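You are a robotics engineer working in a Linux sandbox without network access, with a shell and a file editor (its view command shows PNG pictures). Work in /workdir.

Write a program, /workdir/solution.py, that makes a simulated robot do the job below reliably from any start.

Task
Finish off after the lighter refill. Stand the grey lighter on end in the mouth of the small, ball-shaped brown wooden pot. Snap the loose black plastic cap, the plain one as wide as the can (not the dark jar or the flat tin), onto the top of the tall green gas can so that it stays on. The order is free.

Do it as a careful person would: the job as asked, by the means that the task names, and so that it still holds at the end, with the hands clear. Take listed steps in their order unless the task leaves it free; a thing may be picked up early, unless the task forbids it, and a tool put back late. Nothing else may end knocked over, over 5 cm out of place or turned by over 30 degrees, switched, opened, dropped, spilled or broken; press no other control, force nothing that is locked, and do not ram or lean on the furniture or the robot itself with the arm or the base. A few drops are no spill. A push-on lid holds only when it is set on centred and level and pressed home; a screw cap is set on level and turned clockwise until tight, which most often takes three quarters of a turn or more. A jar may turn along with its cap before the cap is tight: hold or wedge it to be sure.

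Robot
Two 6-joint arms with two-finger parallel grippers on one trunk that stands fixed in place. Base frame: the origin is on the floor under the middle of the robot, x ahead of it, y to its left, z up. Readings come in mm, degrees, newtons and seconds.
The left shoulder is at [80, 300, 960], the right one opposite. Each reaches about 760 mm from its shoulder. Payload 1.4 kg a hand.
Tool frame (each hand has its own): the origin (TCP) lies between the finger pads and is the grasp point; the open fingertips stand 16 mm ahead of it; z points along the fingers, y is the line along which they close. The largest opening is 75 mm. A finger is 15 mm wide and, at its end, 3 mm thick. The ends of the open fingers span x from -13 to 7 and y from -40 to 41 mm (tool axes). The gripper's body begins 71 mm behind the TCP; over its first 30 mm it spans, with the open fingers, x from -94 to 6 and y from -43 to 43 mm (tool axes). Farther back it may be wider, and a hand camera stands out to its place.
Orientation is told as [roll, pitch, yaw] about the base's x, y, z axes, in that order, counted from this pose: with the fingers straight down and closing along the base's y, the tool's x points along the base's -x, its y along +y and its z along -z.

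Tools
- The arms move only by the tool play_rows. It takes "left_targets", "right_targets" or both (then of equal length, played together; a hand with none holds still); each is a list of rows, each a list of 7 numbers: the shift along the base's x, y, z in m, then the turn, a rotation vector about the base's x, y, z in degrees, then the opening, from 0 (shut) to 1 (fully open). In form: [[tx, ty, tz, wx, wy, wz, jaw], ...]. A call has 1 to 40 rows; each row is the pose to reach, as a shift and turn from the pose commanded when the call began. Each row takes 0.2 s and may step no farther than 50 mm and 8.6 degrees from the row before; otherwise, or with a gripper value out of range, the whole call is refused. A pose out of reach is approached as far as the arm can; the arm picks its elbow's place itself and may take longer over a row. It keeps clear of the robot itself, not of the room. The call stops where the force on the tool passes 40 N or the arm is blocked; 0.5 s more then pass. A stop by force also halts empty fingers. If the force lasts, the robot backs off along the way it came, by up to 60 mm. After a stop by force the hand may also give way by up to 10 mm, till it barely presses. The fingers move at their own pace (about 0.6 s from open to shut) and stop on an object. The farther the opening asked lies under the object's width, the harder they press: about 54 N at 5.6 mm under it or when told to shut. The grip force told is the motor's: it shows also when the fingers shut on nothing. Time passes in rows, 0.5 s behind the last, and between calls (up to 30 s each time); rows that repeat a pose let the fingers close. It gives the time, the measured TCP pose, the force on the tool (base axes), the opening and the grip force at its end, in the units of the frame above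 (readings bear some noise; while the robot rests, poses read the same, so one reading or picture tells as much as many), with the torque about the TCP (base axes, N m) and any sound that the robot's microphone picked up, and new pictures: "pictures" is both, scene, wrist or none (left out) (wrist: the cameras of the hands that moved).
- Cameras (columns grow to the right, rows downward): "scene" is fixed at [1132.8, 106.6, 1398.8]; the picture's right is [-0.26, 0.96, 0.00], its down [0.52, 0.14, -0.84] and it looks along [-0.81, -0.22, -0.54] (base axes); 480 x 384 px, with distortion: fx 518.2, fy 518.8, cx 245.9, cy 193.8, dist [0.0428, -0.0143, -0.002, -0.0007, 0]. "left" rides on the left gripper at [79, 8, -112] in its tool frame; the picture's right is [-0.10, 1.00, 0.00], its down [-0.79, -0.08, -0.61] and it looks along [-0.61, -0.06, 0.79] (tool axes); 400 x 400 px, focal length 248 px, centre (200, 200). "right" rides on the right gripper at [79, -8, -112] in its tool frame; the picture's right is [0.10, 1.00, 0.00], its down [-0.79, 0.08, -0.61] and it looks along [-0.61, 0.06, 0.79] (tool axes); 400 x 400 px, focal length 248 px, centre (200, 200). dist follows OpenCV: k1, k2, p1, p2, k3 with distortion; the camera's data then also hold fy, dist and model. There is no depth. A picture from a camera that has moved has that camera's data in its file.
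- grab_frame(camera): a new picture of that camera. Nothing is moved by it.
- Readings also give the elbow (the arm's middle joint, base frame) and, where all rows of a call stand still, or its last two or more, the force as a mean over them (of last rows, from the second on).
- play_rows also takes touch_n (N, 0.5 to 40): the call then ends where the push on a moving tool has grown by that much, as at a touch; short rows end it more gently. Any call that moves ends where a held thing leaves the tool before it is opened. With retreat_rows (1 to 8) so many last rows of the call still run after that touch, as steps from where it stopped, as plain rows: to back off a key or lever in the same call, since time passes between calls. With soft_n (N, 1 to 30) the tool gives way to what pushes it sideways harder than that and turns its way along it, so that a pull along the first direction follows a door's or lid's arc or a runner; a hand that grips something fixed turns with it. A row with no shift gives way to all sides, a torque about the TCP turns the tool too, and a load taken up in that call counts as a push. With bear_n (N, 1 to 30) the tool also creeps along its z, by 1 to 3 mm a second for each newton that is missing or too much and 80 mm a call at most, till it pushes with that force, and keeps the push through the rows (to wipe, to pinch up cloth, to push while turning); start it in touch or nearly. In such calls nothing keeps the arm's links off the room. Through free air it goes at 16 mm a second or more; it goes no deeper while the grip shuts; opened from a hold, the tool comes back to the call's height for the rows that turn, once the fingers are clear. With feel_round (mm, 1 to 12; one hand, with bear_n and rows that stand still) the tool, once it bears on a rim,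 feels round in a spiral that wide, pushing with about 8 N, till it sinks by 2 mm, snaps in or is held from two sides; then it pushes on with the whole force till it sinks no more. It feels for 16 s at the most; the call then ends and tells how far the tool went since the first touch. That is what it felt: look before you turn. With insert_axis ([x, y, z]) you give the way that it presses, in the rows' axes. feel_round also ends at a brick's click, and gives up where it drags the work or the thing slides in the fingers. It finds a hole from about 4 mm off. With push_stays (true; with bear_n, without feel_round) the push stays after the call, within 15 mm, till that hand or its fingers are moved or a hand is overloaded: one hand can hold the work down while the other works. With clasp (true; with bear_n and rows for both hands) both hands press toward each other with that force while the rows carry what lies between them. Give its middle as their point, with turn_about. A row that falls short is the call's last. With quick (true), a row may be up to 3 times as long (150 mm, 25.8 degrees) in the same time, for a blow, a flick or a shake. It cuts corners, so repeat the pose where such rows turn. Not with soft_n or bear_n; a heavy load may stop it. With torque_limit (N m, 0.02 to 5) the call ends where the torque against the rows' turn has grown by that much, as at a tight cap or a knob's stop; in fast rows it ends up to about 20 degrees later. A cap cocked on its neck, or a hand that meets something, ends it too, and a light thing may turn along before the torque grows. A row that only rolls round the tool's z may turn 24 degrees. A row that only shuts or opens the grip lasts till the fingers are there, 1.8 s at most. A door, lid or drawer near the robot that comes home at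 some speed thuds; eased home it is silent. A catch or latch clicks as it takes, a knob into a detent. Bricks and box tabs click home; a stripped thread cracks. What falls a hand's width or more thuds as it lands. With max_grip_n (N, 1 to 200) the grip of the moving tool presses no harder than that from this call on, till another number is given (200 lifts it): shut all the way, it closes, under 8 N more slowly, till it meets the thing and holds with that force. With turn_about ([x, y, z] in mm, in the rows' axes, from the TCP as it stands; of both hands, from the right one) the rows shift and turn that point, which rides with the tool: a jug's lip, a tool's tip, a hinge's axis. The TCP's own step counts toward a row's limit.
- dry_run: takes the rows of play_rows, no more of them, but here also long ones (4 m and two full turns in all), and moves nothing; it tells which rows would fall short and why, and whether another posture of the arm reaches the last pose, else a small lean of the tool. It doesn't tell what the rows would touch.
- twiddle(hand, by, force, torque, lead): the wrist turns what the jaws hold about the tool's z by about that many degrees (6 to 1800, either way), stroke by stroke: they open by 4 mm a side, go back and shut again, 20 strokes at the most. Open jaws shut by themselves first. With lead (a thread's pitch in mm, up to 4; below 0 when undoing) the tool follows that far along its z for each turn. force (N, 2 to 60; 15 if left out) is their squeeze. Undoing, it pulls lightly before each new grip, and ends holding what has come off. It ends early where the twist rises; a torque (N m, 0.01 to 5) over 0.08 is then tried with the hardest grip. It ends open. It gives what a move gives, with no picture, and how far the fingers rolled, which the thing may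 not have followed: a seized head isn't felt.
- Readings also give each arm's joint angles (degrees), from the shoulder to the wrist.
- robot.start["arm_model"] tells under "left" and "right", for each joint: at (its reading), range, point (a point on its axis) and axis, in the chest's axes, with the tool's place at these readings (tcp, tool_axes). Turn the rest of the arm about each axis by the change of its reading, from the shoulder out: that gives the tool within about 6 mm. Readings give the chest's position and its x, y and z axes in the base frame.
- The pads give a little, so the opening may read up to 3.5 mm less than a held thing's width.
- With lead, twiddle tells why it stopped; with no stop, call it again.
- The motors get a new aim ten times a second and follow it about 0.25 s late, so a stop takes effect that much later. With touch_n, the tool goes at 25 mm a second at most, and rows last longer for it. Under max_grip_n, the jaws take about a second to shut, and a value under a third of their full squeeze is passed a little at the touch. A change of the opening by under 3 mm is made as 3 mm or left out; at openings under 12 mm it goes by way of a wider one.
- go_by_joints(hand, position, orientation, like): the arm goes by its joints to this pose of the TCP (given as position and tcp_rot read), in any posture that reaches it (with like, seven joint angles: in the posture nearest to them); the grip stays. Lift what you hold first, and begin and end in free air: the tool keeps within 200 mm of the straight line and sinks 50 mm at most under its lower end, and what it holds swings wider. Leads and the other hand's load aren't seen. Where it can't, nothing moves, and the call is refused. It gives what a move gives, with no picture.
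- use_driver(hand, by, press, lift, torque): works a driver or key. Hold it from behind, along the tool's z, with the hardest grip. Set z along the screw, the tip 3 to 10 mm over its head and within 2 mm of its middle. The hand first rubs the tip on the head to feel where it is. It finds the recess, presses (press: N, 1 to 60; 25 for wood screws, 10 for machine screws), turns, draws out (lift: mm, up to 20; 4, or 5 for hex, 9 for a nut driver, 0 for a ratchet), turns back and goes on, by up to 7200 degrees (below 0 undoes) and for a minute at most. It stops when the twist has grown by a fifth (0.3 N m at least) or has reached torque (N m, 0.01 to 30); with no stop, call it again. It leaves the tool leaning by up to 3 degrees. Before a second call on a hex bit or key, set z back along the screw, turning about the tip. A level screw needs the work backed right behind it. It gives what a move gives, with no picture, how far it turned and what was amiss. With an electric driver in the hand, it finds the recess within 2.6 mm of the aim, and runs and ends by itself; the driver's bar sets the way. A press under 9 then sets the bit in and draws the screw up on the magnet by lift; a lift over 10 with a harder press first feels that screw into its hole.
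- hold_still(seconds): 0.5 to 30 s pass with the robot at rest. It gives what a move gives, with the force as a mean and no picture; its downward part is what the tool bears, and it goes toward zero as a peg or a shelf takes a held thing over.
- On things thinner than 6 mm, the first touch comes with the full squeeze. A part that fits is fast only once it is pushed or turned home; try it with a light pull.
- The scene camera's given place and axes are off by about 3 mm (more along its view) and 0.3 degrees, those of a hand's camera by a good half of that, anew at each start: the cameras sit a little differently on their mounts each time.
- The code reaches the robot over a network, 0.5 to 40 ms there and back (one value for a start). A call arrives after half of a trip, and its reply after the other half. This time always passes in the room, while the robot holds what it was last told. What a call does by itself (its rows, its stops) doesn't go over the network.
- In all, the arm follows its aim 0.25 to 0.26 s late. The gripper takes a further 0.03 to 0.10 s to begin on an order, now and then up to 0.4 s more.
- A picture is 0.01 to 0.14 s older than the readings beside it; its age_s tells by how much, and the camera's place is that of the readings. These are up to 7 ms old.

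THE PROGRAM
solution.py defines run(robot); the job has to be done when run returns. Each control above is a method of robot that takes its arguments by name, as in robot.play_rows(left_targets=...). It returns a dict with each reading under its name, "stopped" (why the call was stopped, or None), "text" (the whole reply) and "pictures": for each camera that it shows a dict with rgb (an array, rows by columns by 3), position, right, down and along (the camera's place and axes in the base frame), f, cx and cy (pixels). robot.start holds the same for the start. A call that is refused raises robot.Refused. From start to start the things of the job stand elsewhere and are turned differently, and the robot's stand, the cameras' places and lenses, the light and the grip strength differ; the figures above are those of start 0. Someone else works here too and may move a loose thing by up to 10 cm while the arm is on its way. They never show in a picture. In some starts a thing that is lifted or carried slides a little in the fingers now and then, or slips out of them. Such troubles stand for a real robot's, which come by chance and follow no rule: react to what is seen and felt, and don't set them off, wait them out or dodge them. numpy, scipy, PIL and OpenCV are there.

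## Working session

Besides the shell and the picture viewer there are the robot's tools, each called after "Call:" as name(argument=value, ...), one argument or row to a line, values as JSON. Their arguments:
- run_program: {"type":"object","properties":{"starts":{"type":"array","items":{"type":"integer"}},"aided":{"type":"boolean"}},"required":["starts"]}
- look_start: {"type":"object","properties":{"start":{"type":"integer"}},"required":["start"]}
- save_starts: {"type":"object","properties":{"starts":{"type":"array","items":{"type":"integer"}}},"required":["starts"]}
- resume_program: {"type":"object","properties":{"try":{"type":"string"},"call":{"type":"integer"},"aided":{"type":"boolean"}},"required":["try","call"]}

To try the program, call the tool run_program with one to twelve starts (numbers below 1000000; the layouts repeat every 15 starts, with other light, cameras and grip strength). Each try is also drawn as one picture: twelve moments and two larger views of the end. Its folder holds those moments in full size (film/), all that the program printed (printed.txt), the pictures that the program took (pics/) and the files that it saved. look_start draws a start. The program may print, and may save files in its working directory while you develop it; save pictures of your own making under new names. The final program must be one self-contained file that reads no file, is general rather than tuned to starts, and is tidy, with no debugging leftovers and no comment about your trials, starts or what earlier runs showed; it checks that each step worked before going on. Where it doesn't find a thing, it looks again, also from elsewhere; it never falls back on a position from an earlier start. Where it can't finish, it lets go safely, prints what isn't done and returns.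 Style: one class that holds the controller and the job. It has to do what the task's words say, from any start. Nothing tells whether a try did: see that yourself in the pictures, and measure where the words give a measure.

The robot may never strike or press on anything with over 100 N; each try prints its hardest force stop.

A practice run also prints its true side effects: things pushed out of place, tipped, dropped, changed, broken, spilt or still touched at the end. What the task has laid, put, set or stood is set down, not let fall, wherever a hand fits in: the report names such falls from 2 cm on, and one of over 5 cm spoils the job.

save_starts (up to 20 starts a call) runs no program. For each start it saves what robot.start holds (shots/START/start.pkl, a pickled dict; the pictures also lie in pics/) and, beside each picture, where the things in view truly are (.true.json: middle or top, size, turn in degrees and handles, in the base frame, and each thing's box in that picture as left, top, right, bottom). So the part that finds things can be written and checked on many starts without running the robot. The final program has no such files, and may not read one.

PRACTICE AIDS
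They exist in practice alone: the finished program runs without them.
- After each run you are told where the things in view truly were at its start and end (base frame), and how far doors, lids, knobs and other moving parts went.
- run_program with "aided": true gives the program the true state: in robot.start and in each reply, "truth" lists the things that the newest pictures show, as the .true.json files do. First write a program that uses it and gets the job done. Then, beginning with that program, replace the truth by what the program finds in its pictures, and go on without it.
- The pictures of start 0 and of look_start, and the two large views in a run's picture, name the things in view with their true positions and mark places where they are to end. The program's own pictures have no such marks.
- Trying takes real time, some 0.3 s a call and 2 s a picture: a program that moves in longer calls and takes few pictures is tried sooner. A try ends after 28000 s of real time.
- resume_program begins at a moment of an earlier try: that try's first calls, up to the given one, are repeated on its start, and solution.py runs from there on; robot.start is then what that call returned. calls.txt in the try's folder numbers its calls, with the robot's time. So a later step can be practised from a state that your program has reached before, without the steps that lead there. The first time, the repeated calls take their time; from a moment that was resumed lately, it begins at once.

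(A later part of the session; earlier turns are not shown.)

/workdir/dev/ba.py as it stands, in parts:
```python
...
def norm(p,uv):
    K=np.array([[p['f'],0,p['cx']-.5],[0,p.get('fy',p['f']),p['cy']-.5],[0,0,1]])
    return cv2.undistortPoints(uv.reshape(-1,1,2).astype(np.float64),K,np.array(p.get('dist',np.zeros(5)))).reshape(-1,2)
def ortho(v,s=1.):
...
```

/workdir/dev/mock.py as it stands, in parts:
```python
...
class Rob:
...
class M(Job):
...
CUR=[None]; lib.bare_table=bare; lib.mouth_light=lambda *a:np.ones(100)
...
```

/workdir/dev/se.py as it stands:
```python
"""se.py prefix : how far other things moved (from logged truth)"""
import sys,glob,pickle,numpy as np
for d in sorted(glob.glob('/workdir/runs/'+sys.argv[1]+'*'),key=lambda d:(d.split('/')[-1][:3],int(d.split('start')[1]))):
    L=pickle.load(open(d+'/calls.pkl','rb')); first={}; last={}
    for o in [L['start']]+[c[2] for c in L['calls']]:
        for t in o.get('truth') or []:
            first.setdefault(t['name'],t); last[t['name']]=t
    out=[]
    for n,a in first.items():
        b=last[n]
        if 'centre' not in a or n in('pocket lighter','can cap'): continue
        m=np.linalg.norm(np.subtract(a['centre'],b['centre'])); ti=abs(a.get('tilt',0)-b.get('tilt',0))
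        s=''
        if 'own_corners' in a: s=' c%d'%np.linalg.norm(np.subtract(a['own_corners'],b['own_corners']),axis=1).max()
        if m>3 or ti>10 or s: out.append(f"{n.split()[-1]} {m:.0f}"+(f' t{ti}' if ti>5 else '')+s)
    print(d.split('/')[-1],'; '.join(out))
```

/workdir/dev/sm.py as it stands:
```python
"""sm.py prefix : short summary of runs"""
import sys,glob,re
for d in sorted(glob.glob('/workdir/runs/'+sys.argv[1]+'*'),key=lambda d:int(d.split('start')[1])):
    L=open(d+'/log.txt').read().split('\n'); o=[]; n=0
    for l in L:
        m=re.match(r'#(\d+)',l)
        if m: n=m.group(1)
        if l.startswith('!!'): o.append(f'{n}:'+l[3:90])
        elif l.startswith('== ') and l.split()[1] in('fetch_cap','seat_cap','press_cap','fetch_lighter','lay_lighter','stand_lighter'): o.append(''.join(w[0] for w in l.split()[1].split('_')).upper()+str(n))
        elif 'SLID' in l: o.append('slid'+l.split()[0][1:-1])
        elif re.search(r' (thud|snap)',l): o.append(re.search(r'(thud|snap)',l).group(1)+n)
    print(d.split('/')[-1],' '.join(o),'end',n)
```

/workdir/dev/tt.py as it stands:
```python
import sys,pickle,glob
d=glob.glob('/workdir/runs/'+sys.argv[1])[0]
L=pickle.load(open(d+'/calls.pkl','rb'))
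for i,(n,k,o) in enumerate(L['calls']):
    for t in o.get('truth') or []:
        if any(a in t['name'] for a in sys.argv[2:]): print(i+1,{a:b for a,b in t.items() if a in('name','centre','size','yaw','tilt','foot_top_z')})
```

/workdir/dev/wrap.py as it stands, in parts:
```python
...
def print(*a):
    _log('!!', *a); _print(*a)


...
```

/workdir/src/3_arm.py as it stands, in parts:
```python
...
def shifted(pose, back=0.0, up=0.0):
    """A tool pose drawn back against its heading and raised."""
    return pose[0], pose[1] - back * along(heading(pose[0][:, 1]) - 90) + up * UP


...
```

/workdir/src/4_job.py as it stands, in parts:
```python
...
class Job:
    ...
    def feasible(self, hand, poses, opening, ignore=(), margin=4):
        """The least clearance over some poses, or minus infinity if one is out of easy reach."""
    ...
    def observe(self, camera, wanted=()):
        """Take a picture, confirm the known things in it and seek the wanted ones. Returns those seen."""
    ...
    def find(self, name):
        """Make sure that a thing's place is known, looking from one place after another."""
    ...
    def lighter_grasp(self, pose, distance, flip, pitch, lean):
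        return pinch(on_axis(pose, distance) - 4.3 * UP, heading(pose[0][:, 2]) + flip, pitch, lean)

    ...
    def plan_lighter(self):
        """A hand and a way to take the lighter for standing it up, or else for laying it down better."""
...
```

Call:
run_program(
  starts=[5,6,10,0,7,8,9,11,12,14],
  aided=true,
)

```text
start 5: the program ran to its end; ended at 150 s after 98 calls; force stops 0; side effects: none; picture: runs/025_start5/film.png
truly, at the start (base frame, mm): pocket lighter middle [478.0, 45.0, 768.0], turned -85.0 degrees; small wooden pot middle [723.0, -156.0, 784.0], turned -59.0 degrees; butane can middle [499.0, 113.0, 857.0], turned -75.0 degrees; square file middle [433.0, 267.0, 763.0], turned -65.0 degrees; mechanical pencil middle [499.0, 219.0, 764.0], turned -48.0 degrees; steel micro spatula middle [465.0, 155.0, 762.0], turned 6.0 degrees; stubby screwdriver middle [562.0, 221.0, 770.0], turned 14.0 degrees; ballpoint pen middle [566.0, 215.0, 765.0], turned -94.0 degrees; clipper lever middle [604.0, 291.0, 767.0], turned to -0.0 degrees (shut 0.0, open 360.0); nail clipper middle [605.0, 293.0, 765.0], turned -109.0 degrees; brass spacer middle [618.0, 331.0, 764.0], turned 16.0 degrees; chewing gum pack middle [617.0, 234.0, 764.0], turned -39.0 degrees; thick filling nozzle middle [450.0, 78.0, 767.0], turned 0.0 degrees; splitter lead middle [580.0, 142.0, 764.0]; splitter lead middle [588.0, 138.0, 764.0]; splitter socket middle [552.0, 97.0, 765.0], turned 82.0 degrees
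truly, at the end (base frame, mm): pocket lighter middle [724.0, -155.0, 805.0], turned -74.0 degrees; small wooden pot middle [723.0, -156.0, 784.0], turned -59.0 degrees; butane can middle [504.0, 113.0, 857.0], turned -74.0 degrees; can cap middle [504.0, 113.0, 959.0], turned 12.0 degrees; mechanical pencil middle [499.0, 219.0, 764.0], turned -48.0 degrees; stubby screwdriver middle [562.0, 221.0, 770.0], turned 14.0 degrees; ballpoint pen middle [566.0, 215.0, 765.0], turned -94.0 degrees; clipper lever middle [604.0, 291.0, 767.0], turned to -0.0 degrees (shut 0.0, open 360.0); nail clipper middle [605.0, 293.0, 765.0], turned -109.0 degrees; splitter lead middle [580.0, 142.0, 764.0]; paper tissue strip middle [479.0, 29.0, 762.0], its own corners [[435.0, -142.0, 760.0], [530.0, -136.0, 760.0], [536.0, 198.0, 769.0], [433.0, 178.0, 761.0]], 100% lying open; splitter socket middle [552.0, 97.0, 765.0], turned 82.0 degrees; splitter lead middle [588.0, 138.0, 764.0]; chewing gum pack middle [617.0, 234.0, 764.0], turned -39.0 degrees; splitter socket middle [565.0, 95.0, 765.0], turned 88.0 degrees; thin gold ring middle [583.0, 118.0, 762.0], turned 19.0 degrees
truly, parts that move: clipper lever turns from 0 (shut) to 360 (open) degrees: -0 at the start, -0 to -0 on the way, -0 at the end; gas lever slides from 0 (shut) to 3 (open) mm: -0 at the start, -0 to -0 on the way, -0 at the end; valve stem slides from 0 (shut) to 2 (open) mm: -0 at the start, -0 to -0 on the way, -0 at the end; torch button slides from 0 (shut) to 2 (open) mm: -0 at the start, -0 to -0 on the way, -0 at the end
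MOUTH ['cap', 'pot', 'torch'] [0.16 0.25 0.35 0.4  0.48]
t 150.1 calls 98 pics 42 cpu 23

start 6: the program ran to its end; ended at 194 s after 138 calls; force stops 0; side effects: none; picture: runs/025_start6/film.png
truly, at the start (base frame, mm): pocket lighter middle [478.0, 45.0, 768.0], turned -85.0 degrees; small wooden pot middle [681.0, -198.0, 784.0], turned 80.0 degrees; butane can middle [499.0, 113.0, 857.0], turned -75.0 degrees; square file middle [433.0, 267.0, 763.0], turned -65.0 degrees; mechanical pencil middle [499.0, 219.0, 764.0], turned -48.0 degrees; steel micro spatula middle [465.0, 155.0, 762.0], turned 6.0 degrees; stubby screwdriver middle [562.0, 221.0, 770.0], turned 14.0 degrees; ballpoint pen middle [566.0, 215.0, 765.0], turned -94.0 degrees; clipper lever middle [604.0, 291.0, 767.0], turned to -0.0 degrees (shut 0.0, open 360.0); nail clipper middle [605.0, 293.0, 765.0], turned -109.0 degrees; brass spacer middle [618.0, 331.0, 764.0], turned 16.0 degrees; thick filling nozzle middle [450.0, 78.0, 767.0], turned 0.0 degrees; chewing gum pack middle [617.0, 234.0, 764.0], turned -39.0 degrees; splitter lead middle [580.0, 142.0, 764.0]; splitter socket middle [552.0, 97.0, 765.0], turned 82.0 degrees; smoked box lid middle [682.0, 311.0, 863.0], turned to -0.0 degrees (shut 0.0, open 110.0)
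truly, at the end (base frame, mm): pocket lighter middle [682.0, -197.0, 804.0], turned -74.0 degrees; small wooden pot middle [681.0, -198.0, 784.0], turned 80.0 degrees; butane can middle [499.0, 112.0, 857.0], turned -76.0 degrees; can cap middle [499.0, 112.0, 959.0], turned 21.0 degrees; square file middle [433.0, 267.0, 763.0], turned -65.0 degrees; mechanical pencil middle [499.0, 219.0, 764.0], turned -48.0 degrees; stubby screwdriver middle [562.0, 221.0, 770.0], turned 14.0 degrees; ballpoint pen middle [566.0, 215.0, 765.0], turned -94.0 degrees; paper tissue strip middle [478.0, 31.0, 762.0], its own corners [[423.0, -134.0, 760.0], [519.0, -135.0, 760.0], [545.0, 196.0, 770.0], [440.0, 180.0, 764.0]], 100% lying open; clipper lever middle [604.0, 291.0, 767.0], turned to -0.0 degrees (shut 0.0, open 360.0); splitter lead middle [580.0, 142.0, 764.0]; splitter socket middle [552.0, 97.0, 765.0], turned 82.0 degrees; nail clipper middle [605.0, 293.0, 765.0], turned -109.0 degrees; splitter lead middle [588.0, 138.0, 764.0]; chewing gum pack middle [617.0, 234.0, 764.0], turned -39.0 degrees; splitter socket middle [565.0, 95.0, 765.0], turned 88.0 degrees
truly, parts that move: clipper lever turns from 0 (shut) to 360 (open) degrees: -0 at the start, -0 to -0 on the way, -0 at the end; smoked box lid turns from 0 (shut) to 110 (open) degrees: -0 at the start, -0 to -0 on the way, -0 at the end; gas lever slides from 0 (shut) to 3 (open) mm: -0 at the start, -0 to -0 on the way, -0 at the end; spark wheel turns from 0 (shut) to 360 (open) degrees: 0 at the start, 0 to 0 on the way, 0 at the end; valve stem slides from 0 (shut) to 2 (open) mm: -0 at the start, -0 to -0 on the way, -0 at the end; torch button slides from 0 (shut) to 2 (open) mm: -0 at the start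, -0 to -0 on the way, -0 at the end; upper ear cup turns from 0 (shut) to 60 (open) degrees: -0 at the start, -0 to -0 on the way, -0 at the end
Setback: the right hand does not settle.
MOUTH ['cap', 'pot', 'torch'] [0.13 0.24 0.35 0.42 0.47]
t 194.0 calls 138 pics 61 cpu 32

start 10: the program ran to its end; ended at 165 s after 106 calls; force stops 0; side effects: none; picture: runs/025_start10/film.png
truly, at the start (base frame, mm): pocket lighter middle [478.0, 95.0, 768.0], turned -85.0 degrees; small wooden pot middle [570.0, -241.0, 784.0], turned -122.0 degrees; butane can middle [499.0, 163.0, 857.0], turned -75.0 degrees; square file middle [433.0, 317.0, 763.0], turned -65.0 degrees; mechanical pencil middle [499.0, 269.0, 764.0], turned -48.0 degrees; steel micro spatula middle [465.0, 205.0, 762.0], turned 6.0 degrees; stubby screwdriver middle [562.0, 271.0, 770.0], turned 14.0 degrees; ballpoint pen middle [566.0, 265.0, 765.0], turned -94.0 degrees; thick filling nozzle middle [450.0, 128.0, 767.0], turned 0.0 degrees; clipper lever middle [604.0, 341.0, 767.0], turned to -0.0 degrees (shut 0.0, open 360.0); splitter lead middle [580.0, 192.0, 764.0]; nail clipper middle [605.0, 343.0, 765.0], turned -109.0 degrees; splitter socket middle [552.0, 147.0, 765.0], turned 82.0 degrees; chewing gum pack middle [617.0, 284.0, 764.0], turned -39.0 degrees; splitter lead middle [588.0, 188.0, 764.0]; splitter socket middle [565.0, 145.0, 765.0], turned 88.0 degrees
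truly, at the end (base frame, mm): pocket lighter middle [570.0, -241.0, 804.0], turned -77.0 degrees; small wooden pot middle [570.0, -241.0, 784.0], turned -121.0 degrees; butane can middle [499.0, 162.0, 857.0], turned -75.0 degrees; can cap middle [499.0, 162.0, 959.0], turned -4.0 degrees; square file middle [433.0, 317.0, 763.0], turned -65.0 degrees; spark wheel middle [570.0, -244.0, 843.0], turned to 0.0 degrees (shut 0.0, open 360.0); mechanical pencil middle [499.0, 269.0, 764.0], turned -48.0 degrees; stubby screwdriver middle [562.0, 271.0, 770.0], turned 14.0 degrees; ballpoint pen middle [566.0, 265.0, 765.0], turned -94.0 degrees; paper tissue strip middle [480.0, 76.0, 761.0], its own corners [[427.0, -93.0, 760.0], [523.0, -93.0, 760.0], [545.0, 245.0, 771.0], [441.0, 229.0, 763.0]], 100% lying open; splitter socket middle [552.0, 147.0, 765.0], turned 82.0 degrees; splitter lead middle [580.0, 192.0, 764.0]; push pin middle [488.0, 54.0, 765.0], turned 76.0 degrees; splitter socket middle [565.0, 145.0, 765.0], turned 88.0 degrees; splitter lead middle [588.0, 188.0, 764.0]; thin gold ring middle [583.0, 168.0, 762.0], turned 19.0 degrees
truly, parts that move: clipper lever turns from 0 (shut) to 360 (open) degrees: -0 at the start, -0 to -0 on the way, -0 at the end; gas lever slides from 0 (shut) to 3 (open) mm: -0 at the start, -0 to -0 on the way, -0 at the end; spark wheel turns from 0 (shut) to 360 (open) degrees: 0 at the start, 0 to 0 on the way, 0 at the end; torch button slides from 0 (shut) to 2 (open) mm: -0 at the start, -0 to -0 on the way, -0 at the end; valve stem slides from 0 (shut) to 2 (open) mm: -0 at the start, -0 to -0 on the way, -0 at the end
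MOUTH ['cap', 'pot'] [0.16 0.3  0.4  0.46 0.57]
t 164.5 calls 106 pics 44 cpu 22

start 0: the program ran to its end; ended at 170 s after 121 calls; force stops 0; side effects: none; picture: runs/025_start0/film.png
truly, at the start (base frame, mm): pocket lighter middle [528.0, 45.0, 768.0], turned -85.0 degrees; small wooden pot middle [569.0, -249.0, 784.0], turned 132.0 degrees; butane can middle [549.0, 113.0, 857.0], turned -75.0 degrees; square file middle [483.0, 267.0, 763.0], turned -65.0 degrees; mechanical pencil middle [549.0, 219.0, 764.0], turned -48.0 degrees; steel micro spatula middle [515.0, 155.0, 762.0], turned 6.0 degrees; stubby screwdriver middle [612.0, 221.0, 770.0], turned 14.0 degrees; ballpoint pen middle [616.0, 215.0, 765.0], turned -94.0 degrees; thick filling nozzle middle [500.0, 78.0, 767.0], turned 0.0 degrees; clipper lever middle [654.0, 291.0, 767.0], turned to -0.0 degrees (shut 0.0, open 360.0); nail clipper middle [655.0, 293.0, 765.0], turned -109.0 degrees; chewing gum pack middle [667.0, 234.0, 764.0], turned -39.0 degrees; splitter lead middle [630.0, 142.0, 764.0]; splitter socket middle [602.0, 97.0, 765.0], turned 82.0 degrees; splitter lead middle [638.0, 138.0, 764.0]; paper tissue strip middle [530.0, 26.0, 761.0], its own corners [[477.0, -143.0, 760.0], [573.0, -143.0, 760.0], [595.0, 195.0, 771.0], [491.0, 179.0, 763.0]], 100% lying open
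truly, at the end (base frame, mm): pocket lighter middle [567.0, -248.0, 804.0], turned -81.0 degrees; small wooden pot middle [569.0, -249.0, 784.0], turned 132.0 degrees; butane can middle [547.0, 113.0, 857.0], turned -75.0 degrees; spark wheel middle [567.0, -251.0, 843.0], turned to 0.0 degrees (shut 0.0, open 360.0); square file middle [483.0, 267.0, 763.0], turned -65.0 degrees; can cap middle [547.0, 113.0, 959.0], turned 10.0 degrees; steel micro spatula middle [515.0, 155.0, 762.0], turned 6.0 degrees; mechanical pencil middle [549.0, 219.0, 764.0], turned -48.0 degrees; thick filling nozzle middle [500.0, 79.0, 768.0], turned 0.0 degrees; stubby screwdriver middle [612.0, 221.0, 770.0], turned 14.0 degrees; ballpoint pen middle [616.0, 215.0, 765.0], turned -94.0 degrees; paper tissue strip middle [526.0, 28.0, 762.0], its own corners [[466.0, -137.0, 760.0], [562.0, -142.0, 760.0], [595.0, 195.0, 772.0], [491.0, 180.0, 763.0]], 100% lying open; splitter socket middle [602.0, 97.0, 765.0], turned 82.0 degrees; splitter lead middle [630.0, 142.0, 764.0]; push pin middle [535.0, 7.0, 765.0], turned 75.0 degrees; splitter lead middle [638.0, 138.0, 764.0]
truly, parts that move: clipper lever turns from 0 (shut) to 360 (open) degrees: -0 at the start, -0 to -0 on the way, -0 at the end; spark wheel turns from 0 (shut) to 360 (open) degrees: 0 at the start, 0 to 0 on the way, 0 at the end; gas lever slides from 0 (shut) to 3 (open) mm: -0 at the start, -0 to -0 on the way, -0 at the end; torch button slides from 0 (shut) to 2 (open) mm: -0 at the start, -0 to -0 on the way, -0 at the end; valve stem slides from 0 (shut) to 2 (open) mm: -0 at the start, -0 to -0 on the way, -0 at the end
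MOUTH ['cap', 'pot'] [0.25 0.37 0.43 0.48 0.65]
t 169.6 calls 121 pics 53 cpu 26

start 7: the program ran to its end; ended at 158 s after 100 calls; force stops 0; side effects: none; picture: runs/025_start7/film.png
truly, at the start (base frame, mm): pocket lighter middle [478.0, 45.0, 768.0], turned -85.0 degrees; small wooden pot middle [647.0, -277.0, 784.0], turned -46.0 degrees; butane can middle [499.0, 113.0, 857.0], turned -75.0 degrees; square file middle [433.0, 267.0, 763.0], turned -65.0 degrees; mechanical pencil middle [499.0, 219.0, 764.0], turned -48.0 degrees; steel micro spatula middle [465.0, 155.0, 762.0], turned 6.0 degrees; stubby screwdriver middle [562.0, 221.0, 770.0], turned 14.0 degrees; ballpoint pen middle [566.0, 215.0, 765.0], turned -94.0 degrees; clipper lever middle [604.0, 291.0, 767.0], turned to -0.0 degrees (shut 0.0, open 360.0); nail clipper middle [605.0, 293.0, 765.0], turned -109.0 degrees; brass spacer middle [618.0, 331.0, 764.0], turned 16.0 degrees; thick filling nozzle middle [450.0, 78.0, 767.0], turned 0.0 degrees; chewing gum pack middle [617.0, 234.0, 764.0], turned -39.0 degrees; splitter lead middle [580.0, 142.0, 764.0]; splitter lead middle [588.0, 138.0, 764.0]; splitter socket middle [552.0, 97.0, 765.0], turned 82.0 degrees
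truly, at the end (base frame, mm): pocket lighter middle [651.0, -278.0, 804.0], turned -85.0 degrees; small wooden pot middle [647.0, -277.0, 784.0], turned -46.0 degrees; butane can middle [499.0, 113.0, 857.0], turned -75.0 degrees; can cap middle [499.0, 113.0, 959.0], turned 9.0 degrees; mechanical pencil middle [499.0, 219.0, 764.0], turned -48.0 degrees; stubby screwdriver middle [562.0, 221.0, 770.0], turned 14.0 degrees; ballpoint pen middle [566.0, 215.0, 765.0], turned -94.0 degrees; clipper lever middle [604.0, 291.0, 767.0], turned to -0.0 degrees (shut 0.0, open 360.0); splitter lead middle [580.0, 142.0, 764.0]; paper tissue strip middle [483.0, 28.0, 762.0], its own corners [[440.0, -142.0, 760.0], [535.0, -135.0, 760.0], [545.0, 195.0, 771.0], [441.0, 180.0, 763.0]], 100% lying open; splitter socket middle [552.0, 97.0, 765.0], turned 82.0 degrees; nail clipper middle [605.0, 293.0, 765.0], turned -109.0 degrees; splitter lead middle [588.0, 138.0, 764.0]; chewing gum pack middle [617.0, 234.0, 764.0], turned -39.0 degrees; splitter socket middle [565.0, 95.0, 765.0], turned 88.0 degrees; thin gold ring middle [583.0, 118.0, 762.0], turned 19.0 degrees
truly, parts that move: clipper lever turns from 0 (shut) to 360 (open) degrees: -0 at the start, -0 to -0 on the way, -0 at the end; gas lever slides from 0 (shut) to 3 (open) mm: -0 at the start, -0 to -0 on the way, -0 at the end; spark wheel turns from 0 (shut) to 360 (open) degrees: 0 at the start, 0 to 0 on the way, 0 at the end; valve stem slides from 0 (shut) to 2 (open) mm: -0 at the start, -0 to -0 on the way, -0 at the end; torch button slides from 0 (shut) to 2 (open) mm: -0 at the start, -0 to -0 on the way, -0 at the end; upper ear cup turns from 0 (shut) to 60 (open) degrees: -0 at the start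, -0 to -0 on the way, -0 at the end
MOUTH ['cap', 'pot', 'torch'] [0.16 0.25 0.36 0.44 0.54]
t 158.2 calls 100 pics 42 cpu 22

start 8: the program ran to its end; ended at 148 s after 94 calls; force stops 0; side effects: none; picture: runs/025_start8/film.png
truly, at the start (base frame, mm): pocket lighter middle [478.0, 45.0, 768.0], turned -85.0 degrees; small wooden pot middle [653.0, -243.0, 784.0], turned -151.0 degrees; butane can middle [499.0, 113.0, 857.0], turned -75.0 degrees; square file middle [433.0, 267.0, 763.0], turned -65.0 degrees; mechanical pencil middle [499.0, 219.0, 764.0], turned -48.0 degrees; steel micro spatula middle [465.0, 155.0, 762.0], turned 6.0 degrees; stubby screwdriver middle [562.0, 221.0, 770.0], turned 14.0 degrees; ballpoint pen middle [566.0, 215.0, 765.0], turned -94.0 degrees; clipper lever middle [604.0, 291.0, 767.0], turned to -0.0 degrees (shut 0.0, open 360.0); nail clipper middle [605.0, 293.0, 765.0], turned -109.0 degrees; brass spacer middle [618.0, 331.0, 764.0], turned 16.0 degrees; thick filling nozzle middle [450.0, 78.0, 767.0], turned 0.0 degrees; chewing gum pack middle [617.0, 234.0, 764.0], turned -39.0 degrees; splitter lead middle [580.0, 142.0, 764.0]; splitter lead middle [588.0, 138.0, 764.0]; splitter socket middle [552.0, 97.0, 765.0], turned 82.0 degrees
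truly, at the end (base frame, mm): pocket lighter middle [653.0, -242.0, 804.0], turned -80.0 degrees; small wooden pot middle [653.0, -243.0, 784.0], turned -151.0 degrees; butane can middle [502.0, 111.0, 857.0], turned -84.0 degrees; can cap middle [503.0, 111.0, 959.0], turned 7.0 degrees; square file middle [433.0, 267.0, 763.0], turned -65.0 degrees; stubby screwdriver middle [562.0, 221.0, 770.0], turned 14.0 degrees; ballpoint pen middle [566.0, 215.0, 765.0], turned -94.0 degrees; paper tissue strip middle [473.0, 27.0, 762.0], its own corners [[410.0, -136.0, 760.0], [505.0, -141.0, 760.0], [556.0, 171.0, 773.0], [452.0, 183.0, 765.0]], 100% lying open; clipper lever middle [604.0, 291.0, 767.0], turned to -0.0 degrees (shut 0.0, open 360.0); splitter lead middle [580.0, 142.0, 764.0]; splitter socket middle [552.0, 97.0, 765.0], turned 82.0 degrees; nail clipper middle [605.0, 293.0, 765.0], turned -109.0 degrees; splitter lead middle [588.0, 138.0, 764.0]; chewing gum pack middle [617.0, 234.0, 764.0], turned -39.0 degrees; splitter socket middle [565.0, 95.0, 765.0], turned 88.0 degrees; push pin middle [482.0, 13.0, 765.0], turned 82.0 degrees
truly, parts that move: clipper lever turns from 0 (shut) to 360 (open) degrees: -0 at the start, -0 to -0 on the way, -0 at the end; gas lever slides from 0 (shut) to 3 (open) mm: -0 at the start, -0 to -0 on the way, -0 at the end; spark wheel turns from 0 (shut) to 360 (open) degrees: 0 at the start, 0 to 0 on the way, 0 at the end; valve stem slides from 0 (shut) to 2 (open) mm: -0 at the start, -0 to -0 on the way, -0 at the end; torch button slides from 0 (shut) to 2 (open) mm: -0 at the start, -0 to -0 on the way, -0 at the end; upper ear cup turns from 0 (shut) to 60 (open) degrees: -0 at the start, -0 to -0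 on the way, -0 at the end
MOUTH ['cap', 'pot', 'torch'] [0.17 0.28 0.38 0.45 0.52]
t 148.0 calls 94 pics 40 cpu 22

start 9: the program ran to its end; ended at 156 s after 95 calls; force stops 0; side effects: none; picture: runs/025_start9/film.png
truly, at the start (base frame, mm): pocket lighter middle [478.0, 45.0, 768.0], turned -85.0 degrees; small wooden pot middle [572.0, -202.0, 784.0], turned -33.0 degrees; butane can middle [499.0, 113.0, 857.0], turned -75.0 degrees; square file middle [433.0, 267.0, 763.0], turned -65.0 degrees; mechanical pencil middle [499.0, 219.0, 764.0], turned -48.0 degrees; steel micro spatula middle [465.0, 155.0, 762.0], turned 6.0 degrees; stubby screwdriver middle [562.0, 221.0, 770.0], turned 14.0 degrees; ballpoint pen middle [566.0, 215.0, 765.0], turned -94.0 degrees; clipper lever middle [604.0, 291.0, 767.0], turned to -0.0 degrees (shut 0.0, open 360.0); nail clipper middle [605.0, 293.0, 765.0], turned -109.0 degrees; brass spacer middle [618.0, 331.0, 764.0], turned 16.0 degrees; thick filling nozzle middle [450.0, 78.0, 767.0], turned 0.0 degrees; chewing gum pack middle [617.0, 234.0, 764.0], turned -39.0 degrees; splitter lead middle [580.0, 142.0, 764.0]; splitter lead middle [588.0, 138.0, 764.0]; splitter socket middle [552.0, 97.0, 765.0], turned 82.0 degrees
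truly, at the end (base frame, mm): pocket lighter middle [571.0, -202.0, 804.0], turned -75.0 degrees; small wooden pot middle [572.0, -202.0, 784.0], turned -33.0 degrees; butane can middle [499.0, 113.0, 857.0], turned -75.0 degrees; can cap middle [499.0, 113.0, 959.0], turned 10.0 degrees; mechanical pencil middle [499.0, 219.0, 764.0], turned -48.0 degrees; stubby screwdriver middle [562.0, 221.0, 770.0], turned 14.0 degrees; ballpoint pen middle [566.0, 215.0, 765.0], turned -94.0 degrees; clipper lever middle [604.0, 291.0, 767.0], turned to -0.0 degrees (shut 0.0, open 360.0); paper tissue strip middle [479.0, 29.0, 762.0], its own corners [[425.0, -136.0, 760.0], [521.0, -137.0, 760.0], [545.0, 195.0, 771.0], [441.0, 180.0, 763.0]], 100% lying open; splitter lead middle [580.0, 142.0, 764.0]; nail clipper middle [605.0, 293.0, 765.0], turned -109.0 degrees; splitter socket middle [552.0, 97.0, 765.0], turned 82.0 degrees; splitter lead middle [588.0, 138.0, 764.0]; chewing gum pack middle [617.0, 234.0, 764.0], turned -39.0 degrees; splitter socket middle [565.0, 95.0, 765.0], turned 88.0 degrees; thin gold ring middle [583.0, 118.0, 762.0], turned 19.0 degrees
truly, parts that move: clipper lever turns from 0 (shut) to 360 (open) degrees: -0 at the start, -0 to -0 on the way, -0 at the end; gas lever slides from 0 (shut) to 3 (open) mm: -0 at the start, -0 to -0 on the way, -0 at the end; torch button slides from 0 (shut) to 2 (open) mm: -0 at the start, -0 to -0 on the way, -0 at the end; spark wheel turns from 0 (shut) to 360 (open) degrees: 0 at the start, 0 to 0 on the way, 0 at the end; valve stem slides from 0 (shut) to 2 (open) mm: -0 at the start, -0 to -0 on the way, -0 at the end
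MOUTH ['cap', 'pot'] [0.19 0.33 0.42 0.46 0.58]
t 156.0 calls 95 pics 39 cpu 23

start 11: the program ran to its end; ended at 170 s after 118 calls; force stops 0; side effects: none; picture: runs/025_start11/film.png
truly, at the start (base frame, mm): pocket lighter middle [478.0, 45.0, 768.0], turned -85.0 degrees; small wooden pot middle [546.0, -257.0, 784.0], turned 24.0 degrees; butane can middle [499.0, 113.0, 857.0], turned -75.0 degrees; square file middle [433.0, 267.0, 763.0], turned -65.0 degrees; mechanical pencil middle [499.0, 219.0, 764.0], turned -48.0 degrees; steel micro spatula middle [465.0, 155.0, 762.0], turned 6.0 degrees; stubby screwdriver middle [562.0, 221.0, 770.0], turned 14.0 degrees; ballpoint pen middle [566.0, 215.0, 765.0], turned -94.0 degrees; clipper lever middle [604.0, 291.0, 767.0], turned to -0.0 degrees (shut 0.0, open 360.0); nail clipper middle [605.0, 293.0, 765.0], turned -109.0 degrees; brass spacer middle [618.0, 331.0, 764.0], turned 16.0 degrees; thick filling nozzle middle [450.0, 78.0, 767.0], turned 0.0 degrees; chewing gum pack middle [617.0, 234.0, 764.0], turned -39.0 degrees; splitter lead middle [580.0, 142.0, 764.0]; splitter lead middle [588.0, 138.0, 764.0]; splitter socket middle [552.0, 97.0, 765.0], turned 82.0 degrees
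truly, at the end (base frame, mm): pocket lighter middle [548.0, -258.0, 804.0], turned -79.0 degrees; small wooden pot middle [546.0, -257.0, 784.0], turned 24.0 degrees; butane can middle [499.0, 113.0, 857.0], turned -75.0 degrees; can cap middle [499.0, 113.0, 959.0], turned 12.0 degrees; square file middle [433.0, 267.0, 763.0], turned -65.0 degrees; mechanical pencil middle [499.0, 219.0, 764.0], turned -48.0 degrees; stubby screwdriver middle [562.0, 221.0, 770.0], turned 14.0 degrees; ballpoint pen middle [566.0, 215.0, 765.0], turned -94.0 degrees; clipper lever middle [604.0, 291.0, 767.0], turned to -0.0 degrees (shut 0.0, open 360.0); paper tissue strip middle [476.0, 29.0, 762.0], its own corners [[417.0, -136.0, 760.0], [512.0, -140.0, 760.0], [545.0, 195.0, 771.0], [441.0, 179.0, 763.0]], 100% lying open; nail clipper middle [605.0, 293.0, 765.0], turned -109.0 degrees; splitter lead middle [580.0, 142.0, 764.0]; splitter socket middle [552.0, 97.0, 765.0], turned 82.0 degrees; splitter lead middle [588.0, 138.0, 764.0]; chewing gum pack middle [617.0, 234.0, 764.0], turned -39.0 degrees; splitter socket middle [565.0, 95.0, 765.0], turned 88.0 degrees
truly, parts that move: clipper lever turns from 0 (shut) to 360 (open) degrees: -0 at the start, -0 to -0 on the way, -0 at the end; valve stem slides from 0 (shut) to 2 (open) mm: -0 at the start, -0 to -0 on the way, -0 at the end; gas lever slides from 0 (shut) to 3 (open) mm: -0 at the start, -0 to -0 on the way, -0 at the end; spark wheel turns from 0 (shut) to 360 (open) degrees: 0 at the start, 0 to 0 on the way, 0 at the end; torch button slides from 0 (shut) to 2 (open) mm: -0 at the start, -0 to -0 on the way, -0 at the end
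MOUTH ['cap', 'pot', 'torch'] [0.14 0.26 0.37 0.43 0.55]
t 169.6 calls 118 pics 50 cpu 29

start 12: the program ran to its end; ended at 153 s after 94 calls; force stops 0; side effects: none; picture: runs/025_start12/film.png
truly, at the start (base frame, mm): pocket lighter middle [478.0, 45.0, 768.0], turned -85.0 degrees; small wooden pot middle [710.0, -154.0, 784.0], turned 13.0 degrees; butane can middle [499.0, 113.0, 857.0], turned -75.0 degrees; square file middle [433.0, 267.0, 763.0], turned -65.0 degrees; mechanical pencil middle [499.0, 219.0, 764.0], turned -48.0 degrees; steel micro spatula middle [465.0, 155.0, 762.0], turned 6.0 degrees; stubby screwdriver middle [562.0, 221.0, 770.0], turned 14.0 degrees; ballpoint pen middle [566.0, 215.0, 765.0], turned -94.0 degrees; clipper lever middle [604.0, 291.0, 767.0], turned to -0.0 degrees (shut 0.0, open 360.0); nail clipper middle [605.0, 293.0, 765.0], turned -109.0 degrees; brass spacer middle [618.0, 331.0, 764.0], turned 16.0 degrees; chewing gum pack middle [617.0, 234.0, 764.0], turned -39.0 degrees; thick filling nozzle middle [450.0, 78.0, 767.0], turned 0.0 degrees; splitter lead middle [580.0, 142.0, 764.0]; splitter lead middle [588.0, 138.0, 764.0]; smoked box lid middle [682.0, 311.0, 863.0], turned to -0.0 degrees (shut 0.0, open 110.0)
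truly, at the end (base frame, mm): pocket lighter middle [710.0, -153.0, 804.0], turned -75.0 degrees; small wooden pot middle [710.0, -154.0, 784.0], turned 13.0 degrees; butane can middle [499.0, 113.0, 857.0], turned -75.0 degrees; can cap middle [499.0, 112.0, 959.0], turned 15.0 degrees; square file middle [433.0, 267.0, 763.0], turned -65.0 degrees; mechanical pencil middle [499.0, 219.0, 764.0], turned -48.0 degrees; stubby screwdriver middle [562.0, 221.0, 770.0], turned 14.0 degrees; ballpoint pen middle [566.0, 215.0, 765.0], turned -94.0 degrees; clipper lever middle [604.0, 291.0, 767.0], turned to -0.0 degrees (shut 0.0, open 360.0); splitter lead middle [580.0, 142.0, 764.0]; splitter socket middle [552.0, 97.0, 765.0], turned 82.0 degrees; nail clipper middle [605.0, 293.0, 765.0], turned -109.0 degrees; paper tissue strip middle [480.0, 26.0, 761.0], its own corners [[427.0, -143.0, 760.0], [523.0, -143.0, 760.0], [545.0, 195.0, 771.0], [441.0, 179.0, 763.0]], 100% lying open; splitter lead middle [588.0, 138.0, 764.0]; chewing gum pack middle [617.0, 234.0, 764.0], turned -39.0 degrees; splitter socket middle [565.0, 95.0, 765.0], turned 88.0 degrees
truly, parts that move: clipper lever turns from 0 (shut) to 360 (open) degrees: -0 at the start, -0 to -0 on the way, -0 at the end; smoked box lid turns from 0 (shut) to 110 (open) degrees: -0 at the start, -0 to -0 on the way, -0 at the end; gas lever slides from 0 (shut) to 3 (open) mm: -0 at the start, -0 to -0 on the way, -0 at the end; torch button slides from 0 (shut) to 2 (open) mm: -0 at the start, -0 to -0 on the way, -0 at the end; valve stem slides from 0 (shut) to 2 (open) mm: -0 at the start, -0 to -0 on the way, -0 at the end; upper ear cup turns from 0 (shut) to 60 (open) degrees: -0 at the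 start, -0 to -0 on the way, -0 at the end
MOUTH ['cap', 'pot', 'torch'] [0.16 0.27 0.35 0.4  0.46]
t 153.0 calls 94 pics 40 cpu 23

start 14: the program ran to its end; ended at 166 s after 100 calls; force stops 0; side effects: none; picture: runs/025_start14/film.png
truly, at the start (base frame, mm): pocket lighter middle [478.0, -5.0, 768.0], turned -85.0 degrees; small wooden pot middle [590.0, -236.0, 784.0], turned -103.0 degrees; butane can middle [499.0, 63.0, 857.0], turned -75.0 degrees; square file middle [433.0, 217.0, 763.0], turned -65.0 degrees; mechanical pencil middle [499.0, 169.0, 764.0], turned -48.0 degrees; steel micro spatula middle [465.0, 105.0, 762.0], turned 6.0 degrees; push pin middle [488.0, -47.0, 765.0], turned 76.0 degrees; stubby screwdriver middle [562.0, 171.0, 770.0], turned 14.0 degrees; can cap middle [600.0, -100.0, 778.0], turned 0.0 degrees; ballpoint pen middle [566.0, 165.0, 765.0], turned -94.0 degrees; paper tissue strip middle [480.0, -24.0, 761.0], its own corners [[427.0, -193.0, 760.0], [523.0, -193.0, 760.0], [545.0, 145.0, 771.0], [441.0, 129.0, 763.0]], 100% lying open; clipper lever middle [604.0, 241.0, 767.0], turned to -0.0 degrees (shut 0.0, open 360.0); nail clipper middle [605.0, 243.0, 765.0], turned -109.0 degrees; brass spacer middle [618.0, 281.0, 764.0], turned 16.0 degrees; chewing gum pack middle [617.0, 184.0, 764.0], turned -39.0 degrees; wrapped plaster middle [569.0, -10.0, 760.0], its own corners [[546.0, -51.0, 760.0], [611.0, 9.0, 760.0], [611.0, 9.0, 760.0], [531.0, -27.0, 761.0]], 100% lying open
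truly, at the end (base frame, mm): pocket lighter middle [589.0, -236.0, 804.0], turned -76.0 degrees; small wooden pot middle [590.0, -236.0, 784.0], turned -103.0 degrees; butane can middle [500.0, 62.0, 857.0], turned -75.0 degrees; can cap middle [500.0, 62.0, 959.0], turned -9.0 degrees; stubby screwdriver middle [562.0, 171.0, 770.0], turned 14.0 degrees; ballpoint pen middle [566.0, 165.0, 765.0], turned -94.0 degrees; thick filling nozzle middle [450.0, 28.0, 767.0], turned 0.0 degrees; clipper lever middle [604.0, 241.0, 767.0], turned to -0.0 degrees (shut 0.0, open 360.0); push pin middle [488.0, -46.0, 765.0], turned 76.0 degrees; nail clipper middle [605.0, 243.0, 765.0], turned -109.0 degrees; brass spacer middle [618.0, 281.0, 764.0], turned 16.0 degrees; chewing gum pack middle [617.0, 184.0, 764.0], turned -39.0 degrees; paper tissue strip middle [480.0, -24.0, 761.0], its own corners [[426.0, -193.0, 760.0], [522.0, -193.0, 760.0], [546.0, 145.0, 771.0], [441.0, 129.0, 763.0]], 100% lying open; splitter lead middle [580.0, 92.0, 764.0]; smoked box lid middle [682.0, 261.0, 863.0], turned to -0.0 degrees (shut 0.0, open 110.0); splitter socket middle [552.0, 47.0, 765.0], turned 82.0 degrees
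truly, parts that move: clipper lever turns from 0 (shut) to 360 (open) degrees: -0 at the start, -0 to -0 on the way, -0 at the end; torch button slides from 0 (shut) to 2 (open) mm: -0 at the start, -0 to -0 on the way, -0 at the end; valve stem slides from 0 (shut) to 2 (open) mm: -0 at the start, -0 to -0 on the way, -0 at the end; gas lever slides from 0 (shut) to 3 (open) mm: -0 at the start, -0 to -0 on the way, -0 at the end; spark wheel turns from 0 (shut) to 360 (open) degrees: 0 at the start, 0 to 0 on the way, 0 at the end; smoked box lid turns from 0 (shut) to 110 (open) degrees: -0 at the start, -0 to -0 on the way, -0 at the end
MOUTH ['cap', 'pot', 'torch'] [0.17 0.33 0.43 0.46 0.58]
t 166.4 calls 100 pics 42 cpu 29
```

```bash
cd /workdir; mkdir -p keep; cp -r src keep/src_025; python3 dev/sm.py 025; python3 dev/se.py 025 | sed -E 's/(socket 13|lead 9|lever [0-9]+|wheel [0-9]+|(tab|sachet|receipt) 0 c0);? ?//g'; for d in runs/025*; do echo $d $(grep -c quick $d/log.txt) $(grep -c "^#.*hold_still" $d/log.txt) $(grep -E "track (cap|can|pot|lighter) NO" $d/log.txt | grep -v scene| wc -l); done; awk '/does not settle/{exit} {print}' runs/025_start6/log.txt | tail -24 | cut -c1-200
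```

```text
025_start0 FL0 LL31 FL37 SL54 slid60 slid62 74:MOUTH ['cap', 'pot'] [0.25 0.37 0.43 0.48 0.65] FC74 slid89 SC88 slid99 PC101 snap116 end 120
025_start5 FL0 LL19 FL25 SL40 slid43 56:MOUTH ['cap', 'pot', 'torch'] [0.16 0.25 0.35 0.4  0.48] FC56 SC70 slid74 PC84 snap93 end 97
025_start6 FL0 30:Setback: the right hand does not settle. FL30 LL57 FL63 SL78 slid81 92:MOUTH ['cap', 'pot', 'torch'] [0.13 0.24 0.35 0.42 0.47] FC92 SC104 slid108 PC122 snap133 end 137
025_start7 FL0 LL17 FL24 SL37 52:MOUTH ['cap', 'pot', 'torch'] [0.16 0.25 0.36 0.44 0.54] FC52 SC71 PC84 snap95 end 99
025_start8 FL0 LL17 FL23 SL38 52:MOUTH ['cap', 'pot', 'torch'] [0.17 0.28 0.38 0.45 0.52] FC52 slid65 SC64 slid68 PC80 snap89 end 93
025_start9 FL0 LL17 FL24 slid36 SL35 slid39 52:MOUTH ['cap', 'pot'] [0.19 0.33 0.42 0.46 0.58] FC52 SC67 slid71 PC81 snap90 end 94
025_start10 FL0 LL21 FL28 SL41 59:MOUTH ['cap', 'pot'] [0.16 0.3  0.4  0.46 0.57] FC59 SC72 slid80 PC92 snap101 end 105
025_start11 FL0 LL31 FL38 SL51 slid55 69:MOUTH ['cap', 'pot', 'torch'] [0.14 0.26 0.37 0.43 0.55] FC69 slid83 SC82 PC104 snap113 end 117
025_start12 FL0 LL19 FL25 SL40 52:MOUTH ['cap', 'pot', 'torch'] [0.16 0.27 0.35 0.4  0.46] FC52 SC64 PC78 snap89 end 93
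025_start14 FL0 LL23 FL29 SL42 slid46 58:MOUTH ['cap', 'pot', 'torch'] [0.17 0.33 0.43 0.46 0.58] FC58 SC70 slid78 PC86 snap95 end 99
025_start0 strip 5 c12; pin 5; plaster 0 c0; 
025_start5 can 5; strip 3 c9; pin 10; plaster 1 c2; voucher 5 c9; 
025_start6 nozzle 4 t12; strip 5 c9; pin 8; plaster 1 c1; voucher 5 c9; 
025_start7 strip 4 c14; pin 4 t7; plaster 3 c3; 
025_start8 can 4; strip 7 c26; pin 12; plaster 3 c7; 
025_start9 strip 3 c7; pin 8; plaster 1 c2; 
025_start10 strip 0 c0; plaster 0 c0; 
025_start11 nozzle 6 t46; strip 5 c12; pin 7; plaster 1 c2; 
025_start12 strip 0 c0; plaster 0 c0; voucher 5 c9; receipt 35 c53; 
025_start14 strip 0 c1; plaster 0 c0; 
runs/025_start0 1 0 2
runs/025_start10 1 0 2
runs/025_start11 1 0 2
runs/025_start12 1 0 1
runs/025_start14 1 0 1
runs/025_start5 1 0 2
runs/025_start6 1 0 2
runs/025_start7 1 0 1
runs/025_start8 1 0 1
runs/025_start9 1 0 3
   [8 right] track lighter ok merit 0.83 m 0.83 sh 1.00 sur 1.1 tw [1.6, 1.2, -0.8] at [475.2, 45.4, 767.3] hd 5.1 err [-2.8, 0.4] true [478.0, 45.0, 768.0] tilt 90 5.0
#9 t=23.2 play_rows right n=5  [470.1, 51.8, 812.7] [9.5, -50.1, -2.3] w 38.1 F [-3.2, -3.1, 1.3]   | miss [0.3, -1.1, -1.5]
   [10 right] track lighter ok merit 0.91 m 0.91 sh 1.00 sur 0.9 tw [1.3, -0.1, 0.2] at [474.9, 45.9, 767.3] hd 5.1 err [-3.1, 0.9] true [478.0, 45.0, 768.0] tilt 90 5.0
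#11 t=24.7 play_rows right n=3  [472.9, 50.6, 792.1] [9.6, -50.6, -2.2] w 38.1 F [-0.2, 1.0, 3.0]   | miss [1.5, -0.9, -1.1]
   [12 right] track lighter ok merit 0.88 m 0.88 sh 0.96 sur 0.5 tw [-0.1, 0.3, 0.3] at [474.9, 46.0, 767.3] hd 5.1 err [-3.1, 1.0] true [478.0, 45.0, 768.0] tilt 90 5.0
== settle ['right']
   [13 right] track lighter ok merit 0.89 m 0.89 sh 0.96 sur 0.5 tw [-0.0, 0.0, 0.1] at [474.9, 46.0, 767.3] hd 5.2 err [-3.1, 1.0] true [478.0, 45.0, 768.0] tilt 90 5.0
#14 t=26.6 play_rows right n=2  [471.5, 50.3, 790.3] [9.7, -50.4, -1.8] w 38.1 F [0.2, 0.8, 2.3]   | miss [1.9, -0.3, 0.9]
   [15 right] track lighter ok merit 0.84 m 0.84 sh 0.92 sur 0.8 tw [-0.5, 0.4, 0.2] at [474.9, 46.0, 767.3] hd 5.2 err [-3.1, 1.0] true [478.0, 45.0, 768.0] tilt 90 5.0
#16 t=28.1 play_rows right n=2  [471.2, 50.8, 790.2] [9.7, -50.3, -1.6] w 38.1 F [-1.4, -1.6, 2.6]   | miss [1.0, -1.6, 0.4]
   [17 right] track lighter ok merit 0.84 m 0.84 sh 0.92 sur 0.7 tw [-0.6, 0.0, 0.2] at [474.8, 46.0, 767.3] hd 5.2 err [-3.2, 1.0] true [478.0, 45.0, 768.0] tilt 90 5.0
#18 t=29.6 play_rows right n=2  [470.6, 52.8, 790.1] [10.0, -50.2, -1.2] w 38.1 F [-3.1, -4.9, 3.1]   | miss [1.3, 0.1, 0.5]
   [19 right] track lighter ok merit 0.85 m 0.85 sh 0.95 sur 0.9 tw [-0.6, 0.4, 0.2] at [474.8, 46.0, 767.3] hd 5.2 err [-3.2, 1.0] true [478.0, 45.0, 768.0] tilt 90 5.0
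#20 t=31.1 play_rows right n=2  [470.7, 53.0, 790.2] [10.1, -50.0, -1.3] w 38.1 F [-1.8, -2.3, 2.3]   | miss [1.2, 0.6, 1.8]
   [21 right] track lighter ok merit 0.87 m 0.87 sh 0.95 sur 0.8 tw [-0.6, 0.3, 0.1] at [474.9, 46.0, 767.3] hd 5.2 err [-3.1, 1.0] true [478.0, 45.0, 768.0] tilt 90 5.0
#22 t=32.6 play_rows right n=2  [470.6, 53.6, 790.4] [10.2, -50.0, -1.0] w 38.1 F [0.2, -0.3, 2.4]   | miss [1.1, 0.4, 1.0]
   [23 right] track lighter ok merit 0.88 m 0.88 sh 0.95 sur 1.7 tw [-0.7, 0.3, 0.3] at [474.8, 46.0, 767.3] hd 5.2 err [-3.2, 1.0] true [478.0, 45.0, 768.0] tilt 90 5.0
#24 t=34.1 play_rows right n=2  [470.4, 53.8, 790.3] [10.1, -49.7, -0.7] w 38.1 F [-0.5, -1.3, 2.3]   | miss [2.0, 0.1, 1.5]
   [25 right] track lighter ok merit 0.85 m 0.85 sh 0.96 sur 0.8 tw [-0.2, 0.4, 0.1] at [474.8, 46.1, 767.3] hd 5.2 err [-3.2, 1.1] true [478.0, 45.0, 768.0] tilt 90 5.0
#26 t=35.4 play_rows right n=2  [470.3, 54.1, 790.2] [10.3, -49.4, -0.6] w 38.1 F [0.1, -1.2, 2.8]   | miss [1.3, -0.1, 0.8]
   [27 right] track lighter ok merit 0.86 m 0.86 sh 0.95 sur 0.7 tw [-0.1, 0.2, 0.1] at [474.9, 46.0, 767.3] hd 5.1 err [-3.1, 1.0] true [478.0, 45.0, 768.0] tilt 90 5.0
#28 t=36.9 play_rows right n=2  [469.5, 54.6, 790.3] [10.2, -49.0, -0.4] w 38.1 F [0.2, -1.2, 1.6]   | miss [0.9, 0.7, 1.3]
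   [29 right] track lighter ok merit 0.85 m 0.85 sh 0.96 sur 1.1 tw [-1.0, 0.3, 0.0] at [474.8, 46.1, 767.3] hd 5.1 err [-3.2, 1.1] true [478.0, 45.0, 768.0] tilt 90 5.0
#30 t=38.4 play_rows right n=2  [469.4, 54.8, 790.2] [10.3, -49.0, -0.4] w 38.1 F [2.4, 1.4, 3.3]   | miss [1.7, 0.4, 1.4]
```

```bash
cd /workdir; python3 dev/tt.py 025_start12 receipt | cut -c1-150 | sort -k2 | uniq -f1 | head; for d in runs/025*; do grep -m1 -E "max_grip_n': 20\}" $d/log.txt | cut -c1-140; done; cd dev; cat > q6.py <<'E'
from mock import *
for lay in (0,2,5,10,13):
  for k in range(3):
    R=CUR[0]=Rob(lay,np.random.default_rng(k),None); j=M(R); j.observe('scene',['can','pot','cap','torch']); j.find('lighter'); pl=j.places['lighter']
    print(lay,[[round(j.feasible('right',[g,shifted(g,up=50)],38,('lighter',),2.5),0) for lean in (0,5,9,-5) for g in [j.lighter_grasp(pl,41,0,p,lean)]] for p in (52,48,42)],j.plan_lighter())
E
OMP_NUM_THREADS=1 python3 q6.py | sed 's/np.float64//g; s/[()]//g'
```

```text
44 {'name': 'till receipt', 'centre': [739.0, 36.0, 760.0]}
46 {'name': 'till receipt', 'centre': [771.0, 50.0, 761.0]}
#30 t=38.7 play_rows right n=3 {'max_grip_n': 20} [513.9, 60.3, 797.7] [13.1, -50.5, -4.8] w 23.9 F [-2.0, -1.7, 2.4]   | miss [-0.7, -0.8, 
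#20 t=34.0 play_rows right n=3 {'max_grip_n': 20} [463.8, 107.8, 791.1] [9.5, -53.2, -2.3] w 23.9 F [-0.6, -0.6, 1.6]   | miss [-0.9, 2.8, 1
#30 t=39.6 play_rows right n=3 {'max_grip_n': 20} [468.6, 52.7, 787.7] [15.8, -47.5, -5.3] w 23.9 F [-0.6, -1.5, 0.6]   | miss [-1.1, -1.4, 
#18 t=31.9 play_rows right n=3 {'max_grip_n': 20} [471.4, 48.8, 782.0] [3.3, -50.9, 2.0] w 23.8 F [-3.0, -3.4, 1.1]   | miss [-0.8, -0.8, -1
#22 t=39.4 play_rows right n=3 {'max_grip_n': 20} [471.8, -3.2, 775.3] [0.5, -51.0, 6.0] w 23.8 F [-3.2, -3.8, 2.2]   | miss [-1.2, -1.2, -1
#18 t=30.7 play_rows right n=3 {'max_grip_n': 20} [476.9, 44.1, 776.2] [4.7, -46.5, 4.4] w 23.7 F [0.5, -1.0, 1.5]   | miss [1.5, 1.5, 0.8]
#56 t=70.9 play_rows right n=3 {'max_grip_n': 20} [466.0, 55.8, 790.0] [8.5, -48.5, 0.7] w 23.8 F [-0.7, -0.9, 1.6]   | miss [-0.8, -0.2, -0
#16 t=29.2 play_rows right n=3 {'max_grip_n': 20} [473.4, 48.7, 778.8] [0.9, -53.3, 3.3] w 23.9 F [1.6, 1.9, -0.3]   | miss [1.1, -1.0, -0.2
#16 t=29.3 play_rows right n=3 {'max_grip_n': 20} [480.4, 40.4, 772.5] [5.3, -46.5, 0.7] w 23.8 F [-3.1, -2.5, 1.5]   | miss [1.1, 0.5, -0.2
#16 t=30.2 play_rows right n=3 {'max_grip_n': 20} [465.5, 53.4, 787.3] [2.7, -54.1, 2.2] w 23.9 F [0.0, -0.3, 1.6]   | miss [-0.7, 1.0, -0.2
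0 [[9.0, 9.0, 8.0, 0.0], [5.0, 15.0, 18.0, -3.0], [-0.0, 10.0, 18.0, -9.0]] 'right', 41, 0, 48, 5
0 [[9.0, 9.0, 9.0, 1.0], [6.0, 16.0, 19.0, -2.0], [1.0, 11.0, 19.0, -8.0]] 'right', 41, 0, 48, 5
0 [[8.0, 9.0, 9.0, 0.0], [5.0, 15.0, 19.0, -3.0], [-0.0, 10.0, 18.0, -9.0]] 'right', 41, 0, 48, 5
2 [[6.0, 9.0, 9.0, -2.0], [3.0, 12.0, 19.0, -6.0], [-2.0, 8.0, 16.0, -12.0]] 'right', 41, 0, 48, 5
2 [[9.0, 9.0, 9.0, 0.0], [5.0, 15.0, 19.0, -3.0], [0.0, 10.0, 19.0, -9.0]] 'right', 41, 0, 48, 5
2 [[9.0, 9.0, 9.0, 1.0], [6.0, 15.0, 19.0, -3.0], [0.0, 10.0, 19.0, -9.0]] 'right', 41, 0, 48, 5
5 [[9.0, 9.0, 8.0, 0.0], [5.0, 15.0, 18.0, -3.0], [0.0, 10.0, 18.0, -9.0]] 'right', 41, 0, 48, 5
5 [[9.0, 9.0, 9.0, 1.0], [6.0, 15.0, 19.0, -3.0], [1.0, 11.0, 19.0, -8.0]] 'right', 41, 0, 48, 5
5 [[9.0, 9.0, 9.0, 0.0], [5.0, 15.0, 19.0, -3.0], [-0.0, 10.0, 18.0, -9.0]] 'right', 41, 0, 48, 5
10 [[7.0, 9.0, 9.0, -1.0], [4.0, 13.0, 19.0, -5.0], [-2.0, 8.0, 17.0, -11.0]] 'right', 41, 0, 48, 5
10 [[9.0, 9.0, 9.0, 1.0], [6.0, 15.0, 19.0, -3.0], [0.0, 10.0, 19.0, -9.0]] 'right', 41, 0, 48, 5
10 [[9.0, 9.0, 9.0, 1.0], [6.0, 15.0, 19.0, -3.0], [0.0, 10.0, 19.0, -9.0]] 'right', 41, 0, 48, 5
13 [[7.0, 9.0, 9.0, -2.0], [4.0, 13.0, 19.0, -5.0], [-2.0, 8.0, 17.0, -11.0]] 'right', 41, 0, 48, 5
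13 [[9.0, 9.0, 9.0, 1.0], [6.0, 15.0, 19.0, -3.0], [0.0, 10.0, 19.0, -9.0]] 'right', 41, 0, 48, 5
13 [[9.0, 9.0, 9.0, 1.0], [6.0, 15.0, 19.0, -3.0], [0.0, 10.0, 19.0, -9.0]] 'right', 41, 0, 48, 5
```

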